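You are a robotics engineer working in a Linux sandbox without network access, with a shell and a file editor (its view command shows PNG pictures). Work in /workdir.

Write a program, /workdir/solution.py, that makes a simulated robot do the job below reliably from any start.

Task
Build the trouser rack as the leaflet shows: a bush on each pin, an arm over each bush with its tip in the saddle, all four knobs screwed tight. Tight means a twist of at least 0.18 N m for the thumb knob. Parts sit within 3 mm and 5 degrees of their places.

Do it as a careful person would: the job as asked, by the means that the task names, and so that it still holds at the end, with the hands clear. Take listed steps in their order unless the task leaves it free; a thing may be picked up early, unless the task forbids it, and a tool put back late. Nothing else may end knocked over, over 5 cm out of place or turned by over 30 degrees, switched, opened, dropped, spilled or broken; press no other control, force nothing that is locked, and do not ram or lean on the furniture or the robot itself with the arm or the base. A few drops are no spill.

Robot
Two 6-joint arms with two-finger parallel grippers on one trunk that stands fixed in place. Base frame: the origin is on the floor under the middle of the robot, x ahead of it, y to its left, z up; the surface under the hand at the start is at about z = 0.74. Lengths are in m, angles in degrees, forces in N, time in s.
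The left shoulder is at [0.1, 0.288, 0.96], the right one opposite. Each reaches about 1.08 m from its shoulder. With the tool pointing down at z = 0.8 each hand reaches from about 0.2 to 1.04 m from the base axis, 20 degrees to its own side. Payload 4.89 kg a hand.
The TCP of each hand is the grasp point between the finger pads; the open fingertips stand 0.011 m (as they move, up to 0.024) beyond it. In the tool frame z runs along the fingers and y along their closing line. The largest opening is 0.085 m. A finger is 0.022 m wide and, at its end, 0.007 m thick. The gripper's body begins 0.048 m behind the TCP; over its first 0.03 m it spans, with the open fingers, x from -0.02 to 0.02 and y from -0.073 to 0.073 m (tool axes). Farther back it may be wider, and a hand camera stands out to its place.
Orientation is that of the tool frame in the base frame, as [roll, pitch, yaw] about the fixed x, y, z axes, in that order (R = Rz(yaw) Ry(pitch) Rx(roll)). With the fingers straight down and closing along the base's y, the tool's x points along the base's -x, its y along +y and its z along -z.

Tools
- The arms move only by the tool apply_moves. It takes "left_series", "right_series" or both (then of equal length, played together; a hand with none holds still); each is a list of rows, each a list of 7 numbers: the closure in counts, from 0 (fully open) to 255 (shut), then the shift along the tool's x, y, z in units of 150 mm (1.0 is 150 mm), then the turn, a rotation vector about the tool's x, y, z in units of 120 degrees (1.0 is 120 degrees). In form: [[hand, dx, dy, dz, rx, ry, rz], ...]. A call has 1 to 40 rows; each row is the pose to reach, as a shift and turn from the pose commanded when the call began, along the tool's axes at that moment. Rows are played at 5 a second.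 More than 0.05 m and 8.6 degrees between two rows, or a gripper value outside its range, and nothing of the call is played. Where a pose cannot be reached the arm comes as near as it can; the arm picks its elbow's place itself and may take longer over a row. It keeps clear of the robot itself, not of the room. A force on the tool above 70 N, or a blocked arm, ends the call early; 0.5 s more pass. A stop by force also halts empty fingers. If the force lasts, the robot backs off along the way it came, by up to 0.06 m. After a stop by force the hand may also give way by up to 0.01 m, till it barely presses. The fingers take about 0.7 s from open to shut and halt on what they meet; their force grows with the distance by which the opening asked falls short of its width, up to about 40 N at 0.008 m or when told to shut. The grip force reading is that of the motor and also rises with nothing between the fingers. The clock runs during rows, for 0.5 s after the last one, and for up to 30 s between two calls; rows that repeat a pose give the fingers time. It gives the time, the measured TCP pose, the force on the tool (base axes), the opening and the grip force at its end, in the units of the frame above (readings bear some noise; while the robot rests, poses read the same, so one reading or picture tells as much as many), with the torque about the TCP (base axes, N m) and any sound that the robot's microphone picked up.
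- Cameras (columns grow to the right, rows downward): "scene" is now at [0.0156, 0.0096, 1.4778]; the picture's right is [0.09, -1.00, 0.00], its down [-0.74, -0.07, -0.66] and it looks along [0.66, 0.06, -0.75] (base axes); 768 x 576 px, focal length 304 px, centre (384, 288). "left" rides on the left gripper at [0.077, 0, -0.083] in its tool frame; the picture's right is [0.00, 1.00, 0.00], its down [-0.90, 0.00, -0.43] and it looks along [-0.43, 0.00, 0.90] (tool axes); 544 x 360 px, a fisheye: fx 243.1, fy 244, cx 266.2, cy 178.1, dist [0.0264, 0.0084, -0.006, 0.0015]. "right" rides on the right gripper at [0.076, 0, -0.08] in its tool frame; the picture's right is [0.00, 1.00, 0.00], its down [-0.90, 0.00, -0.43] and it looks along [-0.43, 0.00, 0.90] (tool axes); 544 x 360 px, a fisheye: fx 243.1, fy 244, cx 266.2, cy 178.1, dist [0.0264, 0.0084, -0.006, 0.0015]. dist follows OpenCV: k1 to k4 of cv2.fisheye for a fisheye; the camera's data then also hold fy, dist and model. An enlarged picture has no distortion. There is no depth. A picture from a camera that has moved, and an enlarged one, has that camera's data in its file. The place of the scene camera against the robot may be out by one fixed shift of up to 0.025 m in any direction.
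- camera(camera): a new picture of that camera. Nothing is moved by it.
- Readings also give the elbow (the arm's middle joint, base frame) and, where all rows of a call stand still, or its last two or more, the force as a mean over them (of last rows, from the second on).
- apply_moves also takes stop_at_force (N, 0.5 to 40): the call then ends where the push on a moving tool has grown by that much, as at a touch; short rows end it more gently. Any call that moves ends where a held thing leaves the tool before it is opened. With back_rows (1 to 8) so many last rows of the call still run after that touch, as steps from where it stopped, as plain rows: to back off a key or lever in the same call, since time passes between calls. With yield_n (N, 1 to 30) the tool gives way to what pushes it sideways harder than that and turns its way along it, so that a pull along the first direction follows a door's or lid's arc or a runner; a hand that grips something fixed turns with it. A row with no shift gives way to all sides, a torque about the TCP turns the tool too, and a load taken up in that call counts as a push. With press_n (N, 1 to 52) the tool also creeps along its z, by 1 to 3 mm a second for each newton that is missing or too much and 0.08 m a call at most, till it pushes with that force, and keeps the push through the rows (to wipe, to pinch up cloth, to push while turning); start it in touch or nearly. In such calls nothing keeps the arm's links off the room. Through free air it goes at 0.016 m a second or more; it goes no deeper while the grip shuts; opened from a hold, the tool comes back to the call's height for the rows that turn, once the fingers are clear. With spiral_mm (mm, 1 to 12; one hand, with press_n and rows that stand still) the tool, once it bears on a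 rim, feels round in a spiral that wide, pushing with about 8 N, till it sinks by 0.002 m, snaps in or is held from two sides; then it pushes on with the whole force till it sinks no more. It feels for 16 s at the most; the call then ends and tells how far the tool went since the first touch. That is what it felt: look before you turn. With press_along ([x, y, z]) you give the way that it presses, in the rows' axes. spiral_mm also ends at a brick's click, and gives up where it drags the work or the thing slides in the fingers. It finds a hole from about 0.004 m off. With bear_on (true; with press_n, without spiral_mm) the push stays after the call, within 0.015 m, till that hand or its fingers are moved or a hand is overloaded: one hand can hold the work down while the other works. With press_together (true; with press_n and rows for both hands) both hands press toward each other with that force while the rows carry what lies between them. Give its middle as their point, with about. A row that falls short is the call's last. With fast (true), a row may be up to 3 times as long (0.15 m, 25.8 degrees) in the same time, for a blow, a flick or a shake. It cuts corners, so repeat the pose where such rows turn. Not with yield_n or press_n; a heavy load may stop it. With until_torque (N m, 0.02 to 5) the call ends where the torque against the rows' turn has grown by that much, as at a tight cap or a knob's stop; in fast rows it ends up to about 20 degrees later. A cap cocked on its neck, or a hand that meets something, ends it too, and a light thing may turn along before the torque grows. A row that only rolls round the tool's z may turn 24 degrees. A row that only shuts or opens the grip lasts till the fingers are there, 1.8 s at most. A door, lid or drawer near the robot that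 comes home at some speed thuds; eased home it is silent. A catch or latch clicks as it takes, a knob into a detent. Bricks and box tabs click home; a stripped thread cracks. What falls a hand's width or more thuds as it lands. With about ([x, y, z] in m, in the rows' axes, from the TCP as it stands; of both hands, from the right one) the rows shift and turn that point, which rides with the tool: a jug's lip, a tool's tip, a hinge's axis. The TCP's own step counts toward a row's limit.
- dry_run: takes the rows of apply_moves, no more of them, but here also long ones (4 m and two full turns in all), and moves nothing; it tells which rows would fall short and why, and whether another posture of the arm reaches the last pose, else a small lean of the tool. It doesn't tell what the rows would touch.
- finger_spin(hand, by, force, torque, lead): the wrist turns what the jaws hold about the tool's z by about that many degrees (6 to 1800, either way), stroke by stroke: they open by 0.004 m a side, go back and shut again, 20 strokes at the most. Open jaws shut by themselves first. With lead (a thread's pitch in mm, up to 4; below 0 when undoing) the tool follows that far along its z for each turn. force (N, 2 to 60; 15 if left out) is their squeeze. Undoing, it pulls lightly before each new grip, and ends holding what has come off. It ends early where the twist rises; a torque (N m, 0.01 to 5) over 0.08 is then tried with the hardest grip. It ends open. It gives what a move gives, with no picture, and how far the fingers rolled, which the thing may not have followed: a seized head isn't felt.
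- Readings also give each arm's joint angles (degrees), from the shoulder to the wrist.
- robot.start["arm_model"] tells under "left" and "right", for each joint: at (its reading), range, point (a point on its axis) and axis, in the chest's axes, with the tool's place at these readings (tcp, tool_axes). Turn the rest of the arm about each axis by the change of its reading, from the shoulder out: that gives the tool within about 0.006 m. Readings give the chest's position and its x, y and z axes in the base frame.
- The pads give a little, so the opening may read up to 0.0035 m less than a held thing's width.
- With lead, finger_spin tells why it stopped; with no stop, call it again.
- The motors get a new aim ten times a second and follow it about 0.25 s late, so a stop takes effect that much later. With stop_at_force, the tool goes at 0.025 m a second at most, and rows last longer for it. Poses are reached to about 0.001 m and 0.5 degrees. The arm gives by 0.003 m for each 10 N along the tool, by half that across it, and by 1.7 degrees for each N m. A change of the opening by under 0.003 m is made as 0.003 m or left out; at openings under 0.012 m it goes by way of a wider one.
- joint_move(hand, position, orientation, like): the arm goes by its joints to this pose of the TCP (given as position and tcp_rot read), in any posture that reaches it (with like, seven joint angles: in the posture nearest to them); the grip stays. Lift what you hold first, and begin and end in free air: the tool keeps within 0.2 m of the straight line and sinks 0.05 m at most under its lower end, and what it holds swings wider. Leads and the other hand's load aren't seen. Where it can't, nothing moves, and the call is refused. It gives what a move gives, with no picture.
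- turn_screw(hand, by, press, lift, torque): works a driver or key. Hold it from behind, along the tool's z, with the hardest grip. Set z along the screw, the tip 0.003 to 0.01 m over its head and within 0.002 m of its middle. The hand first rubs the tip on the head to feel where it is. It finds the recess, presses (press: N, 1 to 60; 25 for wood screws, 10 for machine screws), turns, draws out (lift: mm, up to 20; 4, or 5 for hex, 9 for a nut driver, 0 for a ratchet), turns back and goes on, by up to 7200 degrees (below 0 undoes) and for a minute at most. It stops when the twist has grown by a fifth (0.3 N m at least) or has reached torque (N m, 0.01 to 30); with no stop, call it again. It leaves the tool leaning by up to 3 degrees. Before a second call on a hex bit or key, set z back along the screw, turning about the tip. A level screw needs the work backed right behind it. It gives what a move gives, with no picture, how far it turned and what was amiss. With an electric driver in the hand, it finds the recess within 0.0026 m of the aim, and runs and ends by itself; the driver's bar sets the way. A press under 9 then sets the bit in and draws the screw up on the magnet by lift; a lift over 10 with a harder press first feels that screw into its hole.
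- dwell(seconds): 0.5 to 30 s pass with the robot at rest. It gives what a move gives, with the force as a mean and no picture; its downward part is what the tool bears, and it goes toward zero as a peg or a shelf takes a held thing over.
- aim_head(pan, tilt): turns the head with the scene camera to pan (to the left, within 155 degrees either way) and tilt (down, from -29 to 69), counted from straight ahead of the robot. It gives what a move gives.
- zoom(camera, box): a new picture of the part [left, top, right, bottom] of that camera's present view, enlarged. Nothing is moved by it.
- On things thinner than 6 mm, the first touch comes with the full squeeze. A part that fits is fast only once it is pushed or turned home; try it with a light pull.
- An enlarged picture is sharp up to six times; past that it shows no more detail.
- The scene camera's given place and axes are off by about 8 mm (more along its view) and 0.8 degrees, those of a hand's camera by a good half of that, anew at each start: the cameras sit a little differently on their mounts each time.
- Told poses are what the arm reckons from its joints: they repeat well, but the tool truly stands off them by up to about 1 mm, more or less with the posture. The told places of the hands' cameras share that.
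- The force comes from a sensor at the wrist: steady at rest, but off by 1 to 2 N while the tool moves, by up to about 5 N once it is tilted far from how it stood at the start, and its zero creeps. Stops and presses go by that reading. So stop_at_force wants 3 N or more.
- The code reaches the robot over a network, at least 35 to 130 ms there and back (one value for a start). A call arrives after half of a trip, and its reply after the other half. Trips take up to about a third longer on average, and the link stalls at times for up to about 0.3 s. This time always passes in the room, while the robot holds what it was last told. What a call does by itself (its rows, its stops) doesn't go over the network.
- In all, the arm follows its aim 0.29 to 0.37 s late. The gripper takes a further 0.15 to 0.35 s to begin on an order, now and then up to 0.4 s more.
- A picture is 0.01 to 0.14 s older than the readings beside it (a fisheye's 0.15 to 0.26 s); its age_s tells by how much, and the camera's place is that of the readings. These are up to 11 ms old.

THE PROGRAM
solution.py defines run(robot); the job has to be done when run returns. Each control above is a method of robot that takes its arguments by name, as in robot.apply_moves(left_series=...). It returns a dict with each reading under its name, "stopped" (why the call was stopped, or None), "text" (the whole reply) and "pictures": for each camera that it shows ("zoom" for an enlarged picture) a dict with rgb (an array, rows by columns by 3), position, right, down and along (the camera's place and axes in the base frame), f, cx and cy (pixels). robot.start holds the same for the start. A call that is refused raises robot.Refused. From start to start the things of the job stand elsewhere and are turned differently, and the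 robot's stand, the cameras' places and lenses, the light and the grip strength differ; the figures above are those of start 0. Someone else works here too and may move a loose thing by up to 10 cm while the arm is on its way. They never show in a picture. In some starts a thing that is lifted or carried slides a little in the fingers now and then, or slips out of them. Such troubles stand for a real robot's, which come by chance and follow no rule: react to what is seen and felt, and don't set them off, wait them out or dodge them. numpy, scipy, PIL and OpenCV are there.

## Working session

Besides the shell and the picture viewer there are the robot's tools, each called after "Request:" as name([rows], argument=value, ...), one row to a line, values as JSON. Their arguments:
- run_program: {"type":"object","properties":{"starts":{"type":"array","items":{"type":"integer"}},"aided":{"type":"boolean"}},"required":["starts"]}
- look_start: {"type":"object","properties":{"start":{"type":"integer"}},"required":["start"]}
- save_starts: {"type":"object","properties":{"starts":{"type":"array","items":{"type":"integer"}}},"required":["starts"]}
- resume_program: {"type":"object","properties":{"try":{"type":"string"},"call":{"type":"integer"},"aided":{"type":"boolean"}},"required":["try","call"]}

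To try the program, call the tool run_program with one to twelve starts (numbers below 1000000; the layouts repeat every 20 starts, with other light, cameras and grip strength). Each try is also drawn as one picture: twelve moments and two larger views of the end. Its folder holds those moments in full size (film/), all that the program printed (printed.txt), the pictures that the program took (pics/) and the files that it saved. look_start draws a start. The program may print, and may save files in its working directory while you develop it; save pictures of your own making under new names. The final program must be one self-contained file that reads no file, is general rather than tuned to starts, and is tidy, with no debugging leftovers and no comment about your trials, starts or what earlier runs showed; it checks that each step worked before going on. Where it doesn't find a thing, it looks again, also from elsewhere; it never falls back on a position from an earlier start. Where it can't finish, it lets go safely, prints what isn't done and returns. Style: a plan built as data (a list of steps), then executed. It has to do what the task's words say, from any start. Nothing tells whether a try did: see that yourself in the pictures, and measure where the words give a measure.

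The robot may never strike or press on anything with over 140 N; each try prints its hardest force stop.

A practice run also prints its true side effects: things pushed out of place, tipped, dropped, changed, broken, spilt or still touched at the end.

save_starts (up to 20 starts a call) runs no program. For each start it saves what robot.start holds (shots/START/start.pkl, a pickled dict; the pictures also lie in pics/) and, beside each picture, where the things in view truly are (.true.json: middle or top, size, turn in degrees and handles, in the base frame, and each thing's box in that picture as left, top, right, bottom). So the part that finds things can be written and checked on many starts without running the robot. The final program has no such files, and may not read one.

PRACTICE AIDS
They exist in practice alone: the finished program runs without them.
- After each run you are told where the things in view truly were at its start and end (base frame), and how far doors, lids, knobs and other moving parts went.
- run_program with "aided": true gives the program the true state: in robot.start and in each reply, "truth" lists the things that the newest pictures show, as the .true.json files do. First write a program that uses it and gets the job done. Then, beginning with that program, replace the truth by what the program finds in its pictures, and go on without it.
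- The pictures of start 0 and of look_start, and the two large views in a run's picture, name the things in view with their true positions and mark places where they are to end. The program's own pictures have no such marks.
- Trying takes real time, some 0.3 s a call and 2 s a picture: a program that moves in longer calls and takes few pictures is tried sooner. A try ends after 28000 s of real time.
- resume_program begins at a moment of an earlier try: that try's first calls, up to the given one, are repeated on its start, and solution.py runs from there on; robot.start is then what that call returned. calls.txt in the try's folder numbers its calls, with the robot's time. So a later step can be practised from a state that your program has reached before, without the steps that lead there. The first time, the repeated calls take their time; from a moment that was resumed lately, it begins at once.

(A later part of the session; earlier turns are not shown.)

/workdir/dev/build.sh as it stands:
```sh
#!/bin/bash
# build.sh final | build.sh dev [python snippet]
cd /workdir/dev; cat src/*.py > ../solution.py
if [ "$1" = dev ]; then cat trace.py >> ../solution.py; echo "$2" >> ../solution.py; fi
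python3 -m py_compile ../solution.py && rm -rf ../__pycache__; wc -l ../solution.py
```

```bash
cd /workdir/dev/src; cat 40_find.py 45_recognise.py 50_hand.py
```

```text
# ------------------------------------------------------------------------------- spotting parts

class TopView:
    """A shot redrawn as seen from straight above, on the level of a point and all round it."""

    CELL, HALF = 1.5 * MM, 180

    def __init__(self, shot, centre):
        steps = np.arange(-self.HALF, self.HALF + 1) * self.CELL
        self.points = centre + np.stack(np.meshgrid(steps, steps, [0.0]), -1)[:, :, 0]
        coarse = self.points[::4, ::4]
        shown = shot.shows(coarse.reshape(-1, 3)).reshape(coarse.shape[:2])
        self.shown = cv2.resize(shown.astype(np.float32), self.points.shape[:2]) > 0.99
        red, green, blue = np.moveaxis(np.log(sample(shot.rgb, shot.project(self.points)) + 15), -1, 0)
        self.blue, self.dark = blue - red, -np.maximum(red, blue)

    def beside(self, image, reach, degrees):
        """What the image holds this many mm away from each cell, in the given direction."""
        way = turn(Z, degrees)[:2, 0] * reach * MM / self.CELL
        return cv2.warpAffine(image, np.c_[np.eye(2), -way], image.shape, borderMode=cv2.BORDER_REPLICATE)

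    def blobs(self, image):
        """By how much a spot of a small part's size stands out from most of its surroundings."""
        smooth = cv2.GaussianBlur(image, (0, 0), 1.5)
        ring = np.sort([self.beside(smooth, 23, a) for a in range(0, 360, 30)], axis=0)
        return cv2.GaussianBlur(image, (0, 0), 4) - ring[6:11].mean(0)

    def bars(self):
        """How far a grey bar of an arm's size stands out from both of its sides, and its heading."""
        image, headings, scores = cv2.GaussianBlur(self.blue, (0, 0), 1.5), np.arange(0, 180, 4), []
        for a in headings:
            sides = np.maximum(self.beside(image, 13, a + 90), self.beside(image, 13, a - 90))
            end = np.round(turn(Z, a)[:2, 0] * 80).astype(int)
            line = cv2.line(np.zeros((161, 161), np.float32), (80 - end).tolist(), (80 + end).tolist(), 1)
            ridge = np.tanh((image - sides) / 0.08) * self.shown
            scores.append(cv2.filter2D(ridge, -1, line / line.sum(), borderType=cv2.BORDER_CONSTANT))
        return np.max(scores, axis=0), headings[np.argmax(scores, axis=0)]

    def spot(self, body):
        """Rough guesses at the things of this body that the view shows."""
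        headings = np.zeros(self.shown.shape)
        if body is ARM:
            score, headings = self.bars()
        else:
            score = self.blobs(self.blue if body is BUSH else self.dark - np.maximum(2 * self.blue - 0.5, 0))
        score, found = score * self.shown, []
        while score.max() > 0.2 and len(found) < 8:
            cell = np.unravel_index(np.argmax(score), score.shape)
            pose = shift(self.points[cell]) @ turn(Z, headings[cell])
            found.append(Thing(body, pose @ shift(-body.middle), float(score[cell])))
            along, across, _ = np.moveaxis(abs(place(inverse(pose), self.points)), -1, 0)
            score[(along < (0.22 if body is ARM else 0.02)) & (across < 0.02)] = 0
        return found


# ---------------------------------------------------------------------------- recognising parts

def best(things):
    return ranked(things)[0]


def spun(thing, spin):
    return nudged(thing, np.r_[0, 0, 0, spin])


def sharpen(thing, shots, slack, screens=()):
    """The last, fine fit of a thing that is already within a millimetre or so."""
    if thing.body is KNOB:
        slack = (*slack[:5], 8)
        thing = best(fit(spun(thing, flute * Z), shots, slack, (0.3,), screens)
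                     for flute in (-10, 0, 10))
    return fit(thing, shots, slack, (0.3, 0.15), screens)


def recognise_round(guess, shots, screens):
    """The pose of a bush or knob near the guess, whether it stands, leans, lies or is upside down."""
    body = guess.body
    tilts = [(0, 0)] + [(28, a) for a in range(0, 360, 45)]
    if body is BUSH:
        tilts += [(107, a) for a in range(0, 360, 20)] + [(180, 0)]
    else:
        tilts += [(90, a) for a in range(0, 180, 20)]
    poses = (shift(guess.middle) @ turn(Z, a) @ turn(Y, tilt) @ shift(-body.middle) for tilt, a in tilts)
    rough = ranked(scan(Thing(body, pose), shots, lattice((10, 10, 10), 2), 1.0, screens) for pose in poses)
    close = ranked(fit(thing, shots, (4, 4, 4, 20, 20, 0), (1.0, 0.5), screens) for thing in rough[:5])
    return best(sharpen(thing, shots, (1, 1, 1, 5, 5, 0), screens) for thing in close[:2])


def recognise_rod(guess, shots, screens):
    """The two ways, likelier first, in which an arm may lie along the guess."""
    axes = guess.pose[:3, :3].T
    rod = best(scan(spun(guess, yaw * Z), shots, lattice((0, 8, 0), 1) @ axes, 1.4, screens)
               for yaw in range(-4, 5))
    ways = (best(scan(spun(spun(rod, end * Z), roll * X), shots, lattice((50, 2, 0), 1) @ axes, 1.0, screens)
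                 for roll in (-40, 0, 40)) for end in (0, 180))
    return ranked(ways)


def recognise_arm(guess, shots, screens):
    """The pose of an arm near the guess: first its eye, then the way that its rod runs from there."""
    eyes = (Thing(EYE, guess.pose @ turn(X, roll)) for roll in range(-60, 61, 20))
    rough = ranked(scan(eye, shots, lattice((24, 12, 14), 2), 1.0, screens) for eye in eyes)
    eye = best(fit(eye, shots, (3, 3, 3, 15, 3, 1), (1.0, 0.5, 0.25), screens) for eye in rough[:3])
    rods = (Thing(ROD, turn_about(eye.middle, turn(pitch * guess.pose[:3, 1])) @ eye.pose) for pitch in (-3, 0, 3))
    rod = best(fit(rod, shots, (0, 0, 0, 0, 3, 3), (1.4, 0.7, 0.35), screens) for rod in rods)
    return Thing(ARM, rod.pose @ turn(X, 180 * (rod.axis[2] < 0)), min(eye.match, 1.5 * rod.match))


def recognise_frame(guess, shots, reach, grain, yaws=(0,), screens=()):
    """The frame, lying level at the guess's height and within this reach of it (mm)."""
    offsets = lattice((reach, reach, 0), 1.5 * grain)
    frame = best(scan(spun(guess, yaw * Z), shots, offsets, grain, screens) for yaw in yaws)
    return fit(frame, shots, (2 * grain, 2 * grain, 0, 0, 0, 2), (grain, grain / 2), screens)


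# ---------------------------------------------------------------------------------------- hands

SHOULDER = np.array([0.06, 0.42, 0.96])     # where the left arm's first two axes cross
ARM_SPAN, ARM_OFFSET, WRIST_LINK, WRIST_TO_TCP = 0.812, 0.133, 0.1, 0.242
TWIST_LIMIT = 172.0
SHUT = 255
SIDEWAYS_GIVE, LENGTHWAYS_GIVE = 0.15 * MM, 0.3 * MM       # for each newton on the tool


def counts(gap):
    return float(np.interp(gap, [0.0, 0.0133, 0.0285, 0.0525, 0.085], [SHUT, 215, 170, 100, 0]))


class Hand:
    """One arm with its gripper and camera."""

    def __init__(self, robot, side):
        self.robot, self.side = robot, side
        self.sign = 1 if side == "left" else -1
        self.reply = robot.start
        self.lens = robot.start["pictures"][side]
        self.mount = inverse(self.pose) @ told_pose(self.lens)
        self.aim, self.samples = self.pose, 1
        self.grip = 0
        self.held = None        # the part between the fingers, in the tool's frame

    def reading(self, name):
        return np.array(self.reply[f"{self.side}_{name}"], float)

    @property
    def pose(self):
        pose = shift(self.reading("position"))
        pose[:3, :3] = Rotation.from_euler("xyz", self.reading("tcp_rot"), degrees=True).as_matrix()
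        return pose

    @property
    def gap(self):
        return float(self.reading("finger_gap"))

    @property
    def force(self):
        return self.reading("contact_force")

    @property
    def torque(self):
        return self.reading("ft_torque")[2]

    @property
    def twist(self):
        return self.posture(self.aim)[1]

    def posture(self, tool):
        """The reach left to spare and the last joint's twist with the tool at this pose."""
        wrist = place(tool, -WRIST_TO_TCP * Z) - SHOULDER * [1, self.sign, 1]
        aside = np.degrees(np.arcsin(min(1.0, ARM_OFFSET / np.hypot(*wrist[:2]))))
        across = turn(Z, heading(wrist) + self.sign * aside)[:3, 1]
        link = unit(np.cross(tool[:3, 2], across))
        spare = ARM_SPAN - np.linalg.norm(wrist - (wrist @ across) * across - WRIST_LINK * link)
        return spare, heading(-link @ tool[:3, :2])

    def reaches(self, tool):
        spare, twist = self.posture(tool)
        return spare > 0 and abs(twist) <= TWIST_LIMIT

    def path(self, start, goal, step):
        """Poses from start to goal, with the wrist turning the way that its range allows."""
        (yaw, lean), (end_yaw, end_lean) = yaw_and_lean(start), yaw_and_lean(goal)
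        twist = self.posture(goal)[1] - self.posture(start)[1]
        sweep = twist + wrap(end_yaw - yaw - twist)
        way = origin(goal) - origin(start)
        n = int(max(np.linalg.norm(way) / step, (abs(sweep) + distance(lean, end_lean)) / 8)) + 1
        return [tool_pose(origin(start) + k * way, yaw + k * sweep, lean + k * (end_lean - lean))
                for k in np.arange(1, n + 1) / n]

    def series(self, rows):
        """(closure, pose) rows in the form that the robot takes."""
        steps = [(grip, inverse(self.aim) @ goal) for grip, goal in rows]
        return {f"{self.side}_series": [np.r_[grip, origin(step) / 0.15, rotation(step) / 120].round(6).tolist()
                                        for grip, step in steps]}

    def play(self, rows, **options):
        """Plays (closure, pose) rows and tells why they were stopped, if they were."""
        for first in range(0, len(rows), 40):
            batch = rows[first:first + 40]
            self.reply = self.robot.apply_moves(**self.series(batch), **options)
            self.grip, goal = batch[-1]
            self.track(goal)
            if self.reply["stopped"]:
                return self.reply["stopped"]
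        return None

    def track(self, goal):
        """Keeps the commanded pose, from which rows count, in step with the noisy readings."""
        error = inverse(goal) @ self.pose
        astray = np.linalg.norm(origin(error)) > 3 * MM or np.linalg.norm(rotation(error)) > 2
        self.samples = 1 if astray or self.reply["stopped"] else min(self.samples + 1, 5)
        self.aim = goal @ shift(origin(error) / self.samples) @ turn(rotation(error) / self.samples)

    def move(self, *goals, step=0.04, rest=0, gap=None):
        """Goes through free air by way of these poses."""
        grip = self.grip if gap is None else counts(gap)
        poses = [pose for a, b in zip((self.aim,) + goals, goals) for pose in self.path(a, b, step)]
        stopped = self.play([(grip, pose) for pose in poses + poses[-1:] * rest])
        if stopped or distance(origin(self.pose), origin(goals[-1])) > 8 * MM:
            raise Failed(f"the {self.side} hand did not get to its place ({stopped or 'it fell short'})")

    def feel(self, goal, force, step=4 * MM):
        """Goes slowly toward the goal and tells whether it met something on the way."""
        poses = self.path(self.aim, goal, step)
        return bool(self.play([(self.grip, pose) for pose in poses], stop_at_force=force))

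    def press(self, goal):
        """Goes a short way to a goal that may lie just inside something, and gives the force at rest there."""
        poses = self.path(self.aim, goal, 2 * MM)
        if not self.play([(self.grip, pose) for pose in poses + poses[-1:] * 3]):
            self.aim = goal
        return self.force

    def roll(self, rows, **options):
        """Plays (closure, degrees about the tool's z, way along it) rows and tells whether they were stopped."""
        series = [[float(grip), 0.0, 0.0, float(way / 0.15), 0.0, 0.0, float(degrees / 120)]
                  for grip, degrees, way in rows]
        self.reply = self.robot.apply_moves(**{f"{self.side}_series": series}, **options)
        self.grip, degrees, way = rows[-1]
        self.track(self.aim @ shift(way * Z) @ turn(Z, degrees))
        return bool(self.reply["stopped"])

    def steady_torque(self):
        """The mean of a few readings of the torque about the vertical."""
        readings = [self.torque]
        for _ in range(3):
            self.reply = self.robot.dwell(seconds=0.5)
            readings.append(self.torque)
        return float(np.mean(readings))

    def set_gap(self, gap):
        self.play([(counts(gap), self.aim)])

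    def zoom(self, box):
        picture = self.robot.zoom(camera=self.side, box=[int(v) for v in box])["pictures"]["zoom"]
        return Shot(picture, self.pose @ self.mount, self.pose, self.gap)

    def look(self, point, radius):
        """An enlarged picture of what lies within this radius of the point."""
        return self.zoom(Shot(self.lens, self.pose @ self.mount).box_round(point, radius))
```

```bash
cd /workdir/dev/src; cat 55_bench.py 60_setup.py 65_handle.py
```

```text
# ---------------------------------------------------------------------------------- the bench

BOARD_TOP = 0.748
CARRY = 110         # mm over the board at which the TCP crosses the work
MAX_LEAN = 36

# Of each sort of part: the opening that it is approached with (mm), the least scores for spotting
# and for recognising it, and its height (mm) as it meets what it goes on and once it is seated.
Sort = collections.namedtuple("Sort", "opening spotted recognised meets seat")
SORTS = {BUSH: Sort(30, 0.38, 0.28, PIN_TOP, RAIL_TOP),
         ARM: Sort(26, 0.70, 0.33, BUSH_TOP + 6, ARM_AXIS),
         KNOB: Sort(40, 0.62, 0.18, PIN_TOP - 0.8, BUSH_TOP)}

# Places on the table to look for parts at, in mm from the frame's middle and toward the hand's side.
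LOOKOUTS = ((0, 330), (0, 90), (-110, 200), (110, 250), (0, 520), (110, 0), (-110, -100), (0, -250))


class Bench:
    """The robot's hands and what is known of the work on the table."""

    def __init__(self, robot):
        self.robot = robot
        self.hands = {side: Hand(robot, side) for side in ("left", "right")}
        self.frame = Thing(FRAME, shift(0.58, 0, BOARD_TOP))
        self.fitted = []        # (body, pin) of the parts on the frame
        self.loose = []         # parts spotted on the table
        self.lately = None      # where the part being dealt with was let go
        self.spoilt = []        # grips that did not work

    def at(self, x, y, z):
        return self.frame.pose @ shift(x * MM, y * MM, z * MM)

    def local(self, point):
        return place(inverse(self.frame.pose), point) / MM

    def seat(self, body, pin):
        return Thing(body, self.at(PIN_X, pin, SORTS[body].seat))

    def rack(self, but=None):
        return [self.frame] + [self.seat(*part) for part in self.fitted if part != but]

    def obstacles(self):
        return self.rack() + self.loose + [Thing(SURROUNDINGS, self.frame.pose)]

    def forget(self, part):
        """Takes a part that the hand is about to fetch off the list of loose ones."""
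        self.loose = [thing for thing in self.loose if part.clearance(thing.middle)[0] > 7 * MM]

    def travel(self, hand, goal, gap=None):
        """Takes the hand to the goal over the top of the work, turning far only where there is room."""
        way = [raised(pose, max(0, CARRY - self.local(origin(pose))[2])) for pose in (hand.aim, goal)]
        if abs(hand.posture(goal)[1] - hand.twist) > 100:
            clearing = origin(self.at(-40, 150 * hand.sign, CARRY + 20))
            way[1:1] = [shift(clearing - origin(pose)) @ pose for pose in way]
        elif distance(origin(hand.aim)[:2], origin(goal)[:2]) < 6 * MM:
            way = []
        hand.move(*way, goal, step=0.025 if hand.held else 0.04, rest=2, gap=gap)

    def stand(self, hand, tool, gap=None):
        """Takes the hand to a viewpoint, or as near to it as its reach and the surroundings allow."""
        around, points = Thing(SURROUNDINGS, self.frame.pose), hull(gap or hand.gap)
        home = unit((SHOULDER * [1, hand.sign, 1] - origin(tool)) * [1, 1, 0])
        for _ in range(80):
            if hand.posture(tool)[0] > 2 * MM and around.clearance(place(tool, points)).min() > 0:
                break
            tool = shift(4 * MM * home) @ tool
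        self.travel(hand, tool, gap)

    def choose(self, hand, options, gap, obstacles, floor):
        """The cheapest of the (cost, tool pose) options, once the want of room at each is counted in."""
        points = np.vstack([hull(gap) - back * Z for back in (0, 0.03)])
        choice, least = None, np.inf
        options = [(cost + abs(hand.posture(tool)[1]) / 15, tool) for cost, tool in options
                   if hand.reaches(tool) and hand.reaches(tool @ shift(-0.045 * Z))]
        for cost, tool in sorted(options, key=lambda option: option[0]):
            if cost >= least:
                break
            there = place(tool, points)
            room = min(there[:, 2].min() - floor + 5 * MM, *(thing.clearance(there).min() for thing in obstacles))
            cost += max(0, 6 - room / MM) ** 3
            cost += 60 * sum(abs(place(spoilt, points) - there).max() < 0.03 for spoilt in self.spoilt)
            if cost < least:
                choice, least = tool, cost
        if choice is None:
            raise Failed(f"the {hand.side} hand cannot reach there")
        return choice

    def survey(self, hand, x, y):
        """Notes the loose parts that a look from high above this place shows."""
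        self.stand(hand, tool_pose(origin(self.at(x - 70, y, 240))), gap=0.085)
        shot = hand.zoom((100, 0, 432, 240))
        view, rack = TopView(shot, origin(self.at(x, y, 8))), self.rack()
        self.loose = []
        for body, sort in SORTS.items():
            for thing in view.spot(body):
                spots = place(thing.pose, body.middle + np.outer((-0.08, 0, 0.08), X) * (body is ARM))
                sightlines = spots[:, None] + np.linspace(0, 0.07, 15)[:, None] * unit(shot.eye - spots)[:, None]
                gaps = [min(fixed.clearance(line).min() for fixed in rack) for line in sightlines]
                if thing.match > sort.spotted and max(gaps) > 3 * MM:
                    self.loose.append(thing)

    def examine(self, hand, guess, screens):
        """The pose of the part near the guess, from close looks at it."""
        gap = SORTS[guess.body].opening * MM
        if guess.body is ARM:
            spot, point, radius = origin(guess.pose), place(guess.pose, -0.035 * X), 0.07
            views = [(50, 0), (-50, 0)]
            yaw = (heading(guess.pose[:3, 0]) + 90) % 180 - 90
        else:
            spot, point, radius = guess.middle, guess.middle, 0.035
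            views = [(45, 0), (-45, 0), (0, 60 * hand.sign)]
            yaw = heading(self.frame.pose[:3, 0])
        over = np.r_[spot[:2], max(BOARD_TOP + CARRY * MM, spot[2] + 0.08)]
        shots = []
        for aside, swivel in views:
            self.stand(hand, tool_pose(over, yaw + swivel) @ shift(aside * MM * Y), gap)
            shots.append(hand.look(point, radius))
        return (recognise_arm if guess.body is ARM else recognise_round)(guess, shots, screens)

    def guesses(self, hand, body):
        """Yields likely poses of a loose part, looking at ever more of the table; the hand's own side first."""
        tried = []
        for least_y, (x, y) in itertools.product((0, -np.inf), LOOKOUTS):
            for _ in range(3):
                self.survey(hand, x, y * hand.sign)
                fresh = [thing for thing in self.loose if thing.body is body
                         and self.local(thing.middle)[1] * hand.sign > least_y
                         and abs(self.local(thing.middle)[0]) < 240
                         and hand.posture(tool_pose(thing.middle))[0] > 0
                         and all(distance(thing.middle, spot) > 12 * MM for side, spot in tried if side == least_y)]
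                if not fresh:
                    break
                guess = fresh[0]
                tried.append((least_y, guess.middle))
                if body is ARM:
                    yaw = (heading(guess.pose[:3, 0]) + 90) % 180 - 90
                    self.stand(hand, tool_pose(guess.middle + 0.18 * Z, yaw), gap=0.085)
                    yield from recognise_rod(guess, [hand.zoom((125, 0, 407, 282))], self.rack())
                else:
                    yield guess

    def find(self, hand, body, lately=None):
        """A loose part of this body, looked for first where it lately was."""
        for guess in itertools.chain([lately] if lately else [], self.guesses(hand, body)):
            part = self.examine(hand, guess, self.rack())
            taken = any(distance(part.middle, self.seat(*it).middle) < 0.01 for it in self.fitted if it[0] is body)
            if part.match > SORTS[body].recognised and not taken:
                return part
        raise Failed(f"no loose {body.name} is to be seen within the {hand.side} hand's reach")


# ------------------------------------------------------------------ the frame and the cameras

def park(bench):
    """Takes both hands clear of the work and out of the head camera's sight."""
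    for hand in sorted(bench.hands.values(), key=lambda hand: hand.aim[2, 3]):
        rest = tool_pose((0.45, 0.52 * hand.sign, 1.06))
        if not np.allclose(hand.aim, rest, atol=0.01):
            bench.travel(hand, rest)


def take_turn(bench, side):
    """The hand of this side, once the other one is out of its way."""
    hand = bench.hands[side]
    if any(other.aim[2, 3] < 1.05 for other in bench.hands.values() if other is not hand):
        park(bench)
    return hand


def spot_frame(bench):
    """Finds the frame to within a few centimetres with the head camera."""
    park(bench)
    for pan, tilt in ((0, 52), (0, 40), (20, 52), (-20, 52)):
        bench.robot.aim_head(pan=pan, tilt=tilt)
        picture = bench.robot.camera(camera="scene")["pictures"]["scene"]
        guess = Thing(FRAME, turn(Z, pan) @ shift(0.74 / np.tan(np.radians(tilt)), 0, BOARD_TOP))
        shots = [Shot(picture, raised(told_pose(picture), out)) for out in (-20, 0, 20)]
        frame = best(recognise_frame(guess, [shot], 250, 5, range(-30, 31, 3)) for shot in shots)
        if frame.match > 0.35:
            bench.frame = frame
            return
    raise Failed("the head camera does not show the frame")


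def find_frame(bench, side):
    """Finds the frame to within a few millimetres with a hand camera."""
    hand, shots = take_turn(bench, side), []
    for yaw in (0, 60 * hand.sign):
        bench.stand(hand, tool_pose(origin(bench.at(-20, 20 * hand.sign, 190)), yaw), None if hand.held else 0.085)
        shots.append(hand.zoom((110, 0, 422, 290)))
    frame = recognise_frame(bench.frame, shots, 90, 2, range(-3, 4))
    if frame.match < 0.25:
        raise Failed(f"the {side} camera does not show the frame")
    bench.frame = frame


def find_fingers(bench, side):
    """Corrects the place of a hand's camera by where it sees the finger pads."""
    hand = take_turn(bench, side)
    for x, y, gap in ((-60, 0, 0.0285), (-90, 60, 0.024), (-30, 100, 0.032)):
        bench.stand(hand, tool_pose(origin(bench.at(x, y * hand.sign, CARRY))), gap)
        shot = hand.look(place(hand.pose, 0.01 * Z), 0.035)
        pads = scan(shot.screens.pop(), [shot], lattice((15, 15, 18), 1.5), 1.0)
        pads = fit(pads, [shot], (5, 5, 5, 0, 0, 0), (1, 0.5, 0.25, 0.12))
        if pads.match > 0.45:
            hand.mount = inverse(pads.pose) @ shot.camera
            return
    raise Failed(f"the {side} camera does not show its fingers")


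def true_up_camera(bench, side, pin):
    """Corrects the pose of a hand's camera so that a seated bush is in one place from every viewpoint."""
    hand, bush, shots = take_turn(bench, side), bench.seat(BUSH, pin), []
    for aside, height, yaw in ((0, 0, 80), (50, 0, 0), (0, 80, 0), (-50, 0, 0), (0, 0, -80)):
        bench.stand(hand, tool_pose(origin(bench.at(PIN_X, pin + aside, CARRY + height)), yaw), 0.04)
        shots.append(hand.look(bush.middle, 0.03))
    bush = recognise_round(bush, shots, [bench.frame])
    # The unknowns: the camera's shift (mm) and turn about the fingertips (degrees), and the bush's shift (mm).
    tips = 0.02 * Z
    ray = unit(tips - origin(hand.mount))
    rows = [np.c_[0.4 * np.eye(3) - 0.33 * np.outer(ray, ray), np.zeros((3, 6))], 0.15 * np.eye(3, 9, 3)]
    misses = [np.zeros(6)]
    for shot in shots:
        seen = sharpen(bush, [shot], (1, 1, 1, 0.5, 0.5, 0), [bench.frame])
        if seen.match < SORTS[BUSH].recognised:
            raise Failed(f"the {side} camera does not show the bush from all sides")
        point = place(inverse(shot.tool), seen.middle)
        ray = unit(point - origin(hand.mount))
        weight = np.eye(3) - 0.8 * np.outer(ray, ray)
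        lever = np.radians(np.cross(np.eye(3), (point - tips) / MM)).T
        rows.append(weight @ np.c_[np.eye(3), lever, -shot.tool[:3, :3].T])
        misses.append(weight @ (place(inverse(shot.tool), bush.middle) - point) / MM)
    change = np.linalg.lstsq(np.vstack(rows), np.concatenate(misses), rcond=None)[0]
    hand.mount = shift(change[:3] * MM) @ turn_about(tips, turn(change[3:6])) @ hand.mount


def sight(bench, hand, pin, tool):
    """The uppermost thing on a pin, seen from both sides of this tool pose; the frame is set by the pin."""
    body, height = BARE_PIN, 0
    if (ARM, pin) in bench.fitted:
        body = PIN_WITH_ARM
    elif (BUSH, pin) in bench.fitted:
        body, height = BUSH, RAIL_TOP
    foot = bench.at(PIN_X, pin, (BOARD_TOP - bench.frame.pose[2, 3]) / MM)
    top, shots = Thing(body, raised(foot, height)), []
    for aside in (0.06, -0.06):
        view = tool @ shift(0, aside, -0.045)
        bench.stand(hand, raised(view, CARRY - bench.local(origin(view))[2]))
        shots.append(hand.look(top.middle, 0.028))
    top = scan(top, shots, lattice((9, 9, 1), 0.75), 0.5)
    top = fit(top, shots, (1, 1, 0.7, 0, 0, 0), (0.5, 0.3, 0.15))
    if top.match < (0.4 if body is BUSH else 0.25):
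        raise Moved("the pin is not where the frame was last seen")
    end = fit(Thing(PIN_END, raised(top.pose, -height)), shots, (0.2, 0.2, 0, 0, 0, 0), (0.2, 0.15))
    bench.frame = bench.frame.moved(shift(origin(end.pose) - origin(bench.at(PIN_X, pin, 0))))
    return top


def sight_both(bench, hand, pin, tool):
    """Like sight, and the frame's heading is set by the line to the next pin."""
    other = next(y for y in PIN_YS if y * pin > 0 and y != pin)
    across = bench.frame.pose[:3, 1] * (other - pin) * MM
    sight(bench, hand, other, shift(across) @ tool)
    there = origin(bench.at(PIN_X, other, 0))
    top = sight(bench, hand, pin, tool)
    here = origin(bench.at(PIN_X, pin, 0))
    if abs(distance(here, there) - np.linalg.norm(across)) > 1.2 * MM:
        raise Moved("the pins do not seem to stand as far apart as they should")
    bench.frame = bench.frame.moved(turn_about(here, turn(Z, heading(there - here) - heading(across))))
    return top


# ---------------------------------------------------------------- taking and putting down parts

def lowest(thing):
    """The height of a part's lowest point; of an arm, that of its eye."""
    thing = Thing(EYE, thing.pose) if thing.body is ARM else thing
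    return thing.edges(thing.middle + X)[0][:, 2].min()


def arm_grips(arm, floor):
    """Yields (cost, tool pose) for grips on the sleeve near the eye, as deep as the floor allows."""
    along = arm.pose[:3, 0]
    for back, way in itertools.product((55, 70, 85), (0, 180)):
        point = place(arm.pose, -back * MM * X)
        depth = min(point[2] - floor - 1.2 * MM, 10 * MM)
        tool = tool_pose(point, heading(along) + way, swing(along * [1, 1, 0], along))
        yield back - 55 + way / 6, tool @ shift((depth - fingertip(0.014)) * Z)


def round_grips(part):
    """Yields (cost, tool pose) for grips across a bush's or knob's axis; the nearer along it, the cheaper."""
    for spin, pitch in itertools.product(range(0, 360, 30 if part.body is KNOB else 15), range(-180, 180, 10)):
        slant = np.sin(np.radians(pitch))
        tool = turn(Y, pitch + 180)
        if abs(pitch) <= 40:
            tips = np.array([-5.5 * slant, 0, (5.4 if part.body is BUSH else 2.6) + 10.5 * abs(slant)]) * MM
        else:
            tips = part.body.middle + 4 * MM * tool[:3, 2]
        tool = part.pose @ turn(Z, spin) @ shift(tips) @ tool @ shift(-fingertip(0.014) * Z)
        lean = angle_between(tool[:3, 2], -Z)
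        if lean <= MAX_LEAN:
            yield 0.6 * lean + abs(pitch), tool


def pick_up(bench, hand, part, pin):
    """Takes the part by the best grip that there is room for, and lifts it."""
    body, opening = part.body, SORTS[part.body].opening * MM
    if body is ARM:
        floor = min(bench.frame.pose[2, 3], place(part.pose, -0.055 * X)[2] - 7 * MM)
        to_seat = bench.seat(ARM, pin).pose @ inverse(shift(origin(part.pose)) @ turn(Z, heading(part.pose[:3, 0])))
        grips = [(cost, tool) for cost, tool in arm_grips(part, floor) if hand.reaches(to_seat @ tool)]
    else:
        floor, grips = lowest(part), round_grips(part)
    bench.forget(part)
    tool = bench.choose(hand, grips, opening, bench.obstacles(), floor)
    bench.spoilt.append(tool)
    bench.travel(hand, tool @ shift(-0.045 * Z), opening)
    landmark = Thing(EYE, part.pose) if body is ARM else part
    again = fit(landmark, [hand.look(landmark.middle, 0.03)], (0.3, 0.3, 0, 0, 0, 0), (0.5, 0.3), bench.rack())
    if again.match < 0.6 * SORTS[body].recognised:
        raise Failed(f"the {body.name} is no longer where it was seen")
    if hand.feel(tool, 6):
        if distance(origin(hand.pose), origin(tool)) > 4 * MM:
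            raise Failed(f"the fingers met something on their way down to the {body.name}")
        hand.move(hand.pose @ shift(-MM * Z))
    hand.set_gap(0)
    held = part.moved(inverse(hand.pose))
    pinch = place(held.pose, place(inverse(held.pose), np.zeros(3)) * X) if body is ARM else held.middle
    along = held.pose[:3, 0] if body is ARM else held.axis
    hand.held = held.moved(shift(-pinch * Y) @ turn_about(pinch, turn(swing(along, along * [1, 0, 1]))))
    if hand.gap < 9 * MM:
        raise Failed(f"the fingers missed the {body.name}")
    hand.move(hand.aim @ shift(-0.045 * Z), step=0.012, rest=2)
    gauge(hand)
    bench.spoilt.pop()


def gauge(hand):
    """Measures how the part sits between the fingers now."""
    body = hand.held.body
    if hand.gap < 9 * MM:
        raise Failed(f"the {body.name} has left the fingers")
    before = hand.held.moved(hand.pose)
    shots = [hand.look(origin(before.pose) if body is ARM else before.middle, 0.028)]
    slack, pitches = (1, 0.3, 1, 0.5, 3, 0), (0, -10, 10, -20, 20)
    if body is ARM:
        shots.append(hand.zoom((166, 0, 366, 200)))
        slack, pitches = (1, 1, 2, 5, 2, 0.5), (0, -2, 2, -4, 4, -7, 7, -10, 10)
    offsets = lattice((8, 0, 8), 1) @ hand.pose[:3, :3].T
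    pinch, across = place(hand.pose, 0.016 * Z), hand.pose[:3, 1]
    shifted = best(scan(before.moved(turn_about(pinch, turn(across, pitch))), shots, offsets, 0.7) for pitch in pitches)
    still, shifted = (sharpen(fit(start, shots, slack, (0.6,)), shots, slack) for start in (before, shifted))
    now = shifted if shifted.match > 1.15 * still.match else still
    if now.match < 0.6 * SORTS[body].recognised:
        raise Failed(f"the {body.name} does not show between the fingers")
    hand.held = now.moved(inverse(hand.pose))


def release(hand, gap):
    """Opens the fingers and draws them straight back."""
    hand.set_gap(gap)
    hand.held = None
    hand.move(hand.aim @ shift(-0.045 * Z), step=0.015)


def put_down(bench, hand):
    """Stands the held part on a free place, as near upright as the hand can lean, and tells where."""
    held, opening = hand.held, SORTS[hand.held.body].opening * MM
    if held.body is ARM:
        places, limit = [bench.at(PIN_X, y * hand.sign, RAIL_TOP) for y in (90, 0)], 24
    else:
        spots = ((-40, 90), (-40, 0), (0, 290), (-60, 340), (60, 340), (0, 390))
        places, limit = [bench.at(x, y * hand.sign, 0) for x, y in spots], MAX_LEAN - 3
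        places.sort(key=lambda spot: -min(0.06, *(it.clearance(origin(spot))[0] for it in bench.obstacles())))
        places = [spot @ turn(Z, spin) for spot in places[:1] for spin in range(0, 360, 20)]
    options = []
    for spot in places:
        tool = spot @ inverse(held.pose)
        lean = yaw_and_lean(tool)[1]
        tool = turn_about(origin(spot), turn(unit(lean), min(0, limit - np.linalg.norm(lean)))) @ tool
        options.append((0, shift((spot[2, 3] - lowest(held.moved(tool))) * Z) @ tool))
    tool = bench.choose(hand, options, opening, bench.obstacles(), bench.frame.pose[2, 3])
    bench.travel(hand, raised(tool, 30))
    hand.feel(raised(tool, -1), 5)
    part = held.moved(hand.pose)
    release(hand, opening)
    return part.moved(turn_about(origin(part.pose), turn(swing(part.axis, Z)))) if part.axis[2] > 0.6 else part


def let_go(bench, hand):
    """Frees a hand after a step has failed: what it still holds is put down, and it draws back."""
    if hand.held and hand.gap > 9 * MM:
        return put_down(bench, hand)
    lost = hand.held and hand.held.moved(hand.pose)
    if lost or bench.local(origin(hand.pose))[2] < CARRY - 5:
        release(hand, max(0.03, hand.gap + (0.012 if hand.grip == SHUT else 0)))
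    return lost and lost.moved(shift((bench.frame.pose[2, 3] - lowest(lost)) * Z))
```

```bash
cd /workdir/dev/src; cat 70_build.py 80_plan.py
```

```text
# ---------------------------------------------------------------------------- building the rack

# How far askew (degrees) a part may sit in the fingers and still be put on its pin.
ASKEW = {BUSH: MAX_LEAN, ARM: 26, KNOB: 8}
# Where to try (mm from where the pin is seen) until the part goes on.
TRIES = ((0, 0), (0, 0), (0.6, 0), (-0.6, 0), (0, 0.6), (0, -0.6), (1.2, 0), (-1.2, 0), (0, 1.2), (0, -1.2))
THREAD_PITCH = 1 * MM
KNOB_GRIP = 26      # mm from a knob's foot up to the TCP
TIGHT, WELL_TIGHT = 0.21, 0.27      # N m; the task asks for 0.18


def bringing(hand, target):
    """The tool pose that brings the held part to the target; a round part keeps its heading."""
    if hand.held.body is ARM:
        return target @ inverse(hand.held.pose)
    part = hand.held.moved(hand.aim)
    return shift(origin(target)) @ turn(swing(part.axis, Z)) @ shift(-origin(part.pose)) @ hand.aim


def slide_on(hand, meeting, free):
    """Lowers a bush from where it meets the pin, and tells whether it went over it."""
    for _ in range(2):
        push = hand.press(raised(meeting, -3)) - free
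        meeting = shift(push * [1, 1, 0] * SIDEWAYS_GIVE) @ meeting
        if push[2] < 2:
            hand.feel(raised(meeting, RAIL_TOP - PIN_TOP), 8)
            return True
    return False


def hook_on(hand, meeting, free):
    """Lowers an arm's eye over the bush as far as it easily goes; a tight one is pressed home later."""
    hand.feel(raised(meeting, ARM_AXIS - SORTS[ARM].meets), 6, step=1.5 * MM)
    return hand.pose[2, 3] < meeting[2, 3] + MM


def start_thread(hand, meeting, free):
    """Presses a knob on the pin and turns it a little; a light pull tells whether the thread took it."""
    for depth in (1, 2, 3):
        pressed = raised(meeting, -depth)
        if (hand.press(pressed) - free)[2] > 1:
            break
    foot, sweep = place(meeting, origin(hand.held.pose)), min(120, hand.twist + TWIST_LIMIT)
    hand.move(*(turn_about(foot, turn(Z, -a)) @ pressed for a in np.linspace(0, sweep, 18)))
    for _ in range(4):
        pull = (free - hand.press(raised(hand.aim, 0.9)))[2]
        if pull > 1.8:
            hand.press(raised(hand.aim, -pull * LENGTHWAYS_GIVE / MM))
            return True
    return False


def put_on(bench, hand, pin):
    """Puts the held part on its pin and lets go of it."""
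    body, sort = hand.held.body, SORTS[hand.held.body]
    spins = [0] if body is ARM else range(0, 360, 15)
    options = [(0, bench.seat(body, pin).pose @ turn(Z, spin) @ inverse(hand.held.pose)) for spin in spins]
    tool = bench.choose(hand, options, sort.opening * MM, bench.obstacles(), bench.frame.pose[2, 3])
    top = (sight_both if body is ARM else sight)(bench, hand, pin, tool)
    centre = bench.local(origin(top.pose))
    for x, y in TRIES:
        target = bench.at(centre[0] + x, centre[1] + y, sort.meets)
        bench.travel(hand, raised(shift(origin(target) - place(tool, origin(hand.held.pose))) @ tool, 18))
        gauge(hand)
        if angle_between(hand.held.axis, -Z) > ASKEW[body] + 4:
            raise Failed(f"the {body.name} has shifted too far in the fingers")
        meeting = bringing(hand, target)
        hand.move(raised(meeting, 12), raised(meeting, 2.5), step=0.01, rest=3)
        if {BUSH: slide_on, ARM: hook_on, KNOB: start_thread}[body](hand, meeting, hand.force):
            release(hand, sort.opening * MM)
            return
        hand.move(raised(hand.aim, (meeting[2, 3] - hand.aim[2, 3]) / MM + 18), step=0.008)
    raise Failed(f"the {body.name} does not go on its pin")


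def on_pin(bench, part, pin):
    """Whether the part is round its pin, however high."""
    x, y, z = bench.local(origin(part.pose))
    return np.hypot(x - PIN_X, y - pin) < 2.5 and z < PIN_TOP + 1 and angle_between(part.axis, Z) < 10


def seated(bench, part, pin):
    """Whether the part is where the leaflet wants it, an arm with its tip in the saddle."""
    seat = bench.seat(part.body, pin)
    tip = -0.272 * X * (part.body is ARM)
    return (distance(origin(part.pose), origin(seat.pose)) < 2.2 * MM and angle_between(part.axis, Z) < 4
            and distance(place(part.pose, tip), place(seat.pose, tip)) < 7 * MM)


def press_home(bench, hand, part):
    """Pushes a tight bush by its flange, or an arm by its eye, with a fingertip on either side of the pin."""
    gap, face = 0.017, RAIL_TOP + 4 if part.body is BUSH else ARM_AXIS + 6
    x, y, z = bench.local(origin(part.pose))
    home = tool_pose(origin(bench.at(x, y, face)) + fingertip(gap) * Z, heading(bench.frame.pose[:3, 0]))
    bench.travel(hand, raised(home, 30), gap)
    hand.feel(home, 10)
    for depth in (5, 11, 16, 20, 23):       # the robot's arm is the spring
        push = hand.press(raised(home, -depth))[2]
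        if push > 45 or (push > 18 and hand.pose[2, 3] < home[2, 3] + 0.5 * MM):
            break
    hand.press(raised(hand.pose, -1))
    release(hand, gap + 0.012)


def fit_part(bench, side, body, pin):
    """Fetches a loose part, puts it on the pin and looks whether it sits there."""
    hand = take_turn(bench, side)
    for _ in range(6):
        part = bench.lately = bench.find(hand, body, bench.lately)
        proud = bench.local(origin(part.pose))[2] - SORTS[body].seat
        if body is not KNOB and on_pin(bench, part, pin) and proud > 1:
            press_home(bench, hand, part)
            part = bench.find(hand, body, part)
        if seated(bench, part, pin) or (body is KNOB and on_pin(bench, part, pin)):
            bench.fitted.append((body, pin))
            bench.lately = None
            return
        pick_up(bench, hand, part, pin)
        if angle_between(hand.held.axis, -Z) > ASKEW[body]:
            bench.lately = put_down(bench, hand)
        else:
            put_on(bench, hand, pin)
            bench.lately = bench.seat(body, pin)
    raise Failed(f"the {body.name} does not come to sit on its pin")


def steps_to(degrees):
    return np.linspace(0, degrees, int(abs(degrees) / 23.9) + 2)[1:]


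def regrip(hand, centre, back):
    """Opens the fingers, winds the wrist back, shuts them on the knob again and gives the torque's zero."""
    apart = counts(0.044)
    hand.roll([(apart, 0, 0)] + [(apart, -a, 0) for a in steps_to(back)])
    hand.move(tool_pose(centre, yaw_and_lean(hand.aim)[0]))
    zero = hand.torque
    hand.set_gap(0)
    if abs(hand.gap - 0.027) > 3 * MM:
        raise Failed("the fingers did not shut on the knob")
    return zero


def pull_tight(hand, zero):
    """Turns the gripped knob on by small steps, and gives the highest twist that it bore."""
    twists = [0.0]
    while max(twists) < WELL_TIGHT and len(twists) < 14 and hand.twist > -TWIST_LIMIT:
        hand.roll([(SHUT, 4, 0)] * 2)
        twists.append((hand.steady_torque() if hand.torque - zero > TIGHT else hand.torque) - zero)
        if max(twists) > TIGHT and twists[-1] < max(twists) - 0.03:
            break
    return max(twists)


def screw_tight(bench, side, pin):
    """Runs a knob down its thread stroke by stroke, pulls it tight and looks whether it is right down."""
    hand, screens = take_turn(bench, side), bench.rack(but=(KNOB, pin))
    knob = bench.examine(hand, bench.seat(KNOB, pin), screens)
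    if knob.match < SORTS[KNOB].recognised or not on_pin(bench, knob, pin):
        raise Moved("the knob is not where its pin was last seen")
    centre = knob.middle + (KNOB_GRIP * MM - KNOB.middle[2]) * Z
    bottom = bench.at(0, 0, SORTS[KNOB].seat + KNOB_GRIP)[2, 3]
    tool = tool_pose(centre, heading(knob.pose[:3, 0]) % 30)
    bench.travel(hand, raised(tool, 25), 0.044)
    if hand.feel(tool, 6):
        raise Failed("the fingers met something on their way down to the knob")
    for _ in range(16):
        regrip(hand, centre, 30 * ((TWIST_LIMIT - hand.twist) // 30))
        start = hand.twist
        stroke = steps_to(30 * ((TWIST_LIMIT + start) // 30))
        stopped = hand.roll([(SHUT, a, a / 360 * THREAD_PITCH) for a in stroke], until_torque=0.12)
        centre[2] = max(bottom, centre[2] - (start - hand.twist) / 360 * THREAD_PITCH)
        if stopped and pull_tight(hand, regrip(hand, centre, 60 * (hand.twist < 0))) > TIGHT:
            break
    else:
        raise Failed("the knob does not come tight")
    release(hand, 0.044)
    if not seated(bench, bench.examine(hand, bench.seat(KNOB, pin), screens), pin):
        raise Failed("the knob is tight but not down on its arm")


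# ------------------------------------------------------------------------------------- the plan

Step = collections.namedtuple("Step", "title action arguments")
STATIONS = [("left" if pin > 0 else "right", "outer" if abs(pin) > 90 else "inner", pin) for pin in PIN_YS]
ATTEMPTS = 6


def fitting(body):
    return [Step(f"put the {body.name} on the {which} {side} pin", fit_part, (side, body, pin))
            for side, which, pin in STATIONS]


PLAN = [
    Step("spot the frame", spot_frame, ()),
    *(Step(f"see the {side} hand's fingers", find_fingers, (side,)) for side in ("right", "left")),
    Step("find the frame", find_frame, ("left",)),
    *fitting(BUSH),
    *(Step(f"true up the {side} camera", true_up_camera, (side, pin))
      for side, which, pin in reversed(STATIONS) if which == "outer"),
    *fitting(ARM),
    *(step for fit_knob, (side, which, pin) in zip(fitting(KNOB), STATIONS)
      for step in (fit_knob, Step(f"screw the {which} {side} knob tight", screw_tight, (side, pin)))),
    Step("take the hands clear", park, ()),
]


def recover(bench, trouble):
    """Frees the hands after a failure, and finds the frame anew if that is in doubt."""
    try:
        for hand in bench.hands.values():
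            bench.lately = let_go(bench, hand) or bench.lately
        if isinstance(trouble, Moved):
            spot_frame(bench)
            find_frame(bench, "left")
    except (Failed, bench.robot.Refused) as more:
        print(f"While recovering: {more}")


def carry_out(bench, step):
    for _ in range(ATTEMPTS):
        try:
            step.action(bench, *step.arguments)
            return True
        except (Failed, bench.robot.Refused) as trouble:
            print(f"Trying to {step.title}: {trouble}")
            recover(bench, trouble)
    return False


def run(robot):
    bench = Bench(robot)
    for number, step in enumerate(PLAN):
        if not carry_out(bench, step):
            carry_out(bench, PLAN[-1])
            print("Not done: " + "; ".join(left.title for left in PLAN[number:-1] or PLAN[-1:]) + ".")
            return
    print("The rack is built: four bushes, four arms, four knobs screwed tight.")
```

```bash
cd /workdir; cat dev/trace.py dev/show.py dev/res.py dev/ed.py dev/yaws.py; ls runs | tail -12; ls runs/022_start104
```

```text
# ======== dev trace
import pickle, time, traceback, functools
np.set_printoptions(precision=1, suppress=True, linewidth=200)
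_L=open('log.txt','w'); _S=[]; _E=[]; _B=[None]; _C=[0]; _T0=time.time(); _TR=[[]]
def _log(*a): _L.write('%6.1f '%_C[0]+' '.join(str(x) for x in a)+'\n'); _L.flush()
_print=print
def print(*a): _log('PRINT',*a); _print(*a)
def _six(T): return np.r_[origin(T)*1000,rotation(T)]
def _loc(T): return _B[0].local(origin(T))
def _tool(T):
    y,l=yaw_and_lean(T); return '%s yaw %.0f lean %s'%(_loc(T),y,l[:2].round(0))
def _truth(t):
    c=[x for x in _TR[0] if t.body.name in x['name'] and 'size' in x]
    if not c: return ''
    x=min(c,key=lambda x:distance(x['centre'],t.middle)); return '| truth d%s t%s'%((t.middle-x['centre'])*1000,x.get('tilt'))
def _thing(t): return '%s %s tilt %.1f hd %.1f m %.2f %s'%(t.body.name,_loc(t.pose),angle_between(t.axis,Z),heading(t.pose[:3,0]),t.match,_truth(t))
_N={v:k for k,v in list(globals().items()) if isinstance(v,Body)}
def _wrap(owner,name,after):
    f=getattr(owner,name) if owner else globals()[name]
    @functools.wraps(f)
    def g(*a,**k):
        n=len(_S); r=f(*a,**k); out=after(r,*a)
        if isinstance(out,tuple): _E.append((name,n,len(_S),_N[out[0].body],out[0].pose,out[0].match)); out='#%d '%(len(_E)-1)+out[1]
        if out is not None: _log(name,out)
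        return r
    setattr(owner,name,g) if owner else globals().__setitem__(name,g)
def _shot(s,h,box):
    p=dict(s.picture); p['rgb']=cv2.imencode('.jpg',p['rgb'],[1,93,cv2.IMWRITE_JPEG_SAMPLING_FACTOR,cv2.IMWRITE_JPEG_SAMPLING_FACTOR_444])[1]; _S.append((p,s.camera,s.tool,s.gap,_C[0]))
_wrap(Hand,'zoom',_shot)
_wrap(Bench,'examine',lambda r,*a:(r,_thing(r)))
_wrap(Bench,'survey',lambda r,b,h,x,y:'s%d '%(len(_S)-1)+' '.join('%s%s%.2f'%(t.body.name[0],b.local(t.middle)[:2].astype(int),t.match) for t in b.loose))
_wrap(Bench,'choose',lambda r,b,h,o,gap,obs,floor:_tool(r)+' room %.1f floor %.1f'%(min(t.clearance(place(r,hull(gap))).min() for t in obs)*1000,(place(r,hull(gap))[:,2].min()-floor)*1000))
_wrap(None,'gauge',lambda r,h:(h.held.moved(h.pose),'%s axis %s gap %.1f m %.2f %s'%(np.array2string(origin(h.held.pose)*1000,precision=2),np.degrees(np.arcsin(np.r_[h.held.axis[:2],h.held.pose[1,0]])),h.gap*1000,h.held.match,_truth(h.held.moved(h.pose)))))
_wrap(None,'sight',lambda r,b,*a:(r,'%s %s m %.2f frame %s'%(r.body.name,np.array2string(_loc(r.pose),precision=2),r.match,np.array2string(_six(b.frame.pose)[[0,1,2,5]],precision=2))))
_wrap(Hand,'press',lambda r,h,g:'F %s err %s'%(r,np.array2string((origin(h.pose)-origin(g))*1000,precision=2)))
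_wrap(Hand,'feel',lambda r,h,g,f:'%s F %s err %s'%(r,h.force,(origin(h.pose)-origin(g))*1000))
_wrap(Hand,'steady_torque',lambda r,h:'%.3f gap %.1f'%(r,h.gap*1000))
_wrap(Hand,'roll',lambda r,h,rows:'%s q6 %.0f F %s T %.2f gap %.1f'%(_loc(h.pose),h.reading('joint angles')[-1],h.force,h.torque,h.gap*1000) if rows[-1][2] else None)
for _n in ('slide_on','start_thread'): _wrap(None,_n,lambda r,h,m,f:'%s free %s'%(r,f))
for _n in ('pull_tight','press_home','put_down'): _wrap(None,_n,lambda r,*a:_thing(r) if isinstance(r,Thing) else str(r))
def _step(r,b,s):
    x=''
    if 'fingers' in s.title or 'true up' in s.title: x=np.array2string(_six(b.hands[s.arguments[0]].mount@inverse(_M[s.arguments[0]])),precision=2)
    if 'frame' in s.title: x='%s %.2f'%(_six(b.frame.pose),b.frame.match)
    return '===== %s %s %s real %.0f call %d'%(s.title,r,x,time.time()-_T0,_Robot.n)
_wrap(None,'carry_out',_step)
_M={}
def _init(r,b,robot): _B[0]=b; _M.update({k:h.mount for k,h in b.hands.items()})
_wrap(Bench,'__init__',_init)
_ST={}
def _snap():
    b=_B[0]
    if b: _ST[_Robot.n]=dict(frame=b.frame.pose.tolist(),fitted=[(_N[x],p) for x,p in b.fitted],hands={k:dict(mount=h.mount.tolist(),aim=h.aim.tolist(),grip=h.grip,held=h.held and (_N[h.held.body],h.held.pose.tolist())) for k,h in b.hands.items()})
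def _restore(robot,st,n):
    robot=_Robot(robot); pics={}
    for side in ('left','right'): pics.update(robot.camera(camera=side)['pictures'])
    robot.start['pictures']=pics; b=Bench(robot); _Robot.n+=n
    b.frame=Thing(FRAME,np.array(st['frame'])); b.fitted=[(globals()[x],p) for x,p in st['fitted']]
    for k,v in st['hands'].items():
        h=b.hands[k]; h.mount=np.array(v['mount']); h.grip=v['grip']; h.held=v['held'] and Thing(globals()[v['held'][0]],np.array(v['held'][1]))
        if v.get('aim'): h.aim=np.array(v['aim']); h.samples=5
    return b
def _resumed(st,n,f):
    def run(robot):
        try: f(_restore(robot,st,n))
        except Exception: _log(traceback.format_exc()); raise
        finally: _dump()
    return run
def _dump(): _snap(); pickle.dump((_S,_E),open('trace.pkl','wb')); pickle.dump(_ST,open('state.pkl','wb'))
class _Robot:
    n=0
    def __init__(s,r): s.r=r; s.start=r.start; s.Refused=r.Refused
    def __getattr__(s,name):
        def call(**k):
            _snap(); r=getattr(s.r,name)(**k); _Robot.n+=1; _C[0]=r.get('clock',_C[0])
            if r.get('truth') and name in('zoom','camera'): _TR[0]=r['truth']
            if r.get('stopped'): _log('STOP call',_Robot.n,r['stopped'][:230])
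            for l in r['text'].split('\n'):
                if any(w in l.lower() for w in('sound','heard','short','microph')): _log('TEXT',l[:260])
            return r
        return call
_run=run
def run(robot):
    try: _run(_Robot(robot))
    except Exception: _log(traceback.format_exc()); raise
    finally: _dump()
"""show.py run items...   item: 12 = event #12 (overlay), s12 = shot 12"""
from lib import *
import sys
def trace(run):
    S,E=pickle.load(open(glob.glob(f'/workdir/runs/{run}/trace.pkl')[0],'rb'))
    def shot(i):
        p,c,t,g,_=S[i]; p=dict(p); p['rgb']=cv2.imdecode(p['rgb'],1); return Shot(p,c,t,g)
    return shot,E,S
if __name__=='__main__':
    ims=[]
    for a in sys.argv[1:]:
        if '_' in a: shot,E,S=trace(a)
        elif a[0]=='s': ims.append(shot(int(a[1:])).rgb.astype(np.uint8))
        elif a[0]=='t': ims+=[shot(i).rgb.astype(np.uint8) for i in range(len(S)) if abs(S[i][4]-float(a[1:]))<.4]
        else:
            n,i,j,b,P,m=E[int(a)]; ims+=[draw(shot(k),[Thing(globals()[b],P)]) for k in range(i,j)]
    tile(ims,cols=4,size=400 if len(ims)>3 else None)
"""res.py RUN CALL < snippet defining go(b)"""
import sys,pickle,subprocess
st=pickle.load(open(f'/workdir/runs/{sys.argv[1]}/state.pkl','rb'))[int(sys.argv[2])]
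subprocess.run(['/workdir/dev/build.sh','dev',sys.stdin.read()+f'\nrun=_resumed({st!r},{sys.argv[2]},go)\n'])
def sub(f,a,b):
    p='/workdir/dev/src/'+f; import glob; p=glob.glob(p+'*')[0]; s=open(p).read(); assert s.count(a)==1,(f,s.count(a),a); open(p,'w').write(s.replace(a,b))
def between(f,a,z,b):
    p='/workdir/dev/src/'+f; import glob; p=glob.glob(p+'*')[0]; s=open(p).read(); i=s.index(a); j=s.index(z,i) if z else len(s); open(p,'w').write(s[:i]+b+s[j:])
import sys,glob,re,pickle,numpy as np
for d in sorted(glob.glob(f'/workdir/runs/{sys.argv[1]}_*')):
    ST=pickle.load(open(d+'/state.pkl','rb')); L=open(d+'/log.txt').read().split('\n'); out=[]; F=0; z=None
    for i,l in enumerate(L):
        m=re.search(r'press F \[(.*?)\]',l)
        if m: F=max(F,float(m[1].split()[2]))
        m=re.search(r'examine #\d+ arm \[(.*?)\]',l)
        if m and float(m[1].split()[2])>35 and z is None: z=float(m[1].split()[2])
        if '=====' in l:
            if 'put the arm' in l and 'True' in l:
                P=np.array(ST[int(l.split()[-1])]['frame']); hd=float(re.search(r'hd (\S+)',L[i-1])[1])
                out.append('%5.2f z%.0f F%2.0f'%(np.degrees(np.arctan2(P[1,0],P[0,0]))-hd,z,F))
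            F=0; z=None
    print(d[-3:],' | '.join(out))
020_start3
021_start3
022_start100
022_start101
022_start104
022_start107
022_start108
022_start109
022_start111
022_start113
022_start114
022_start115
calls.txt
film
film.png
log.txt
pics
printed.txt
solution.py
state.pkl
trace.pkl
```

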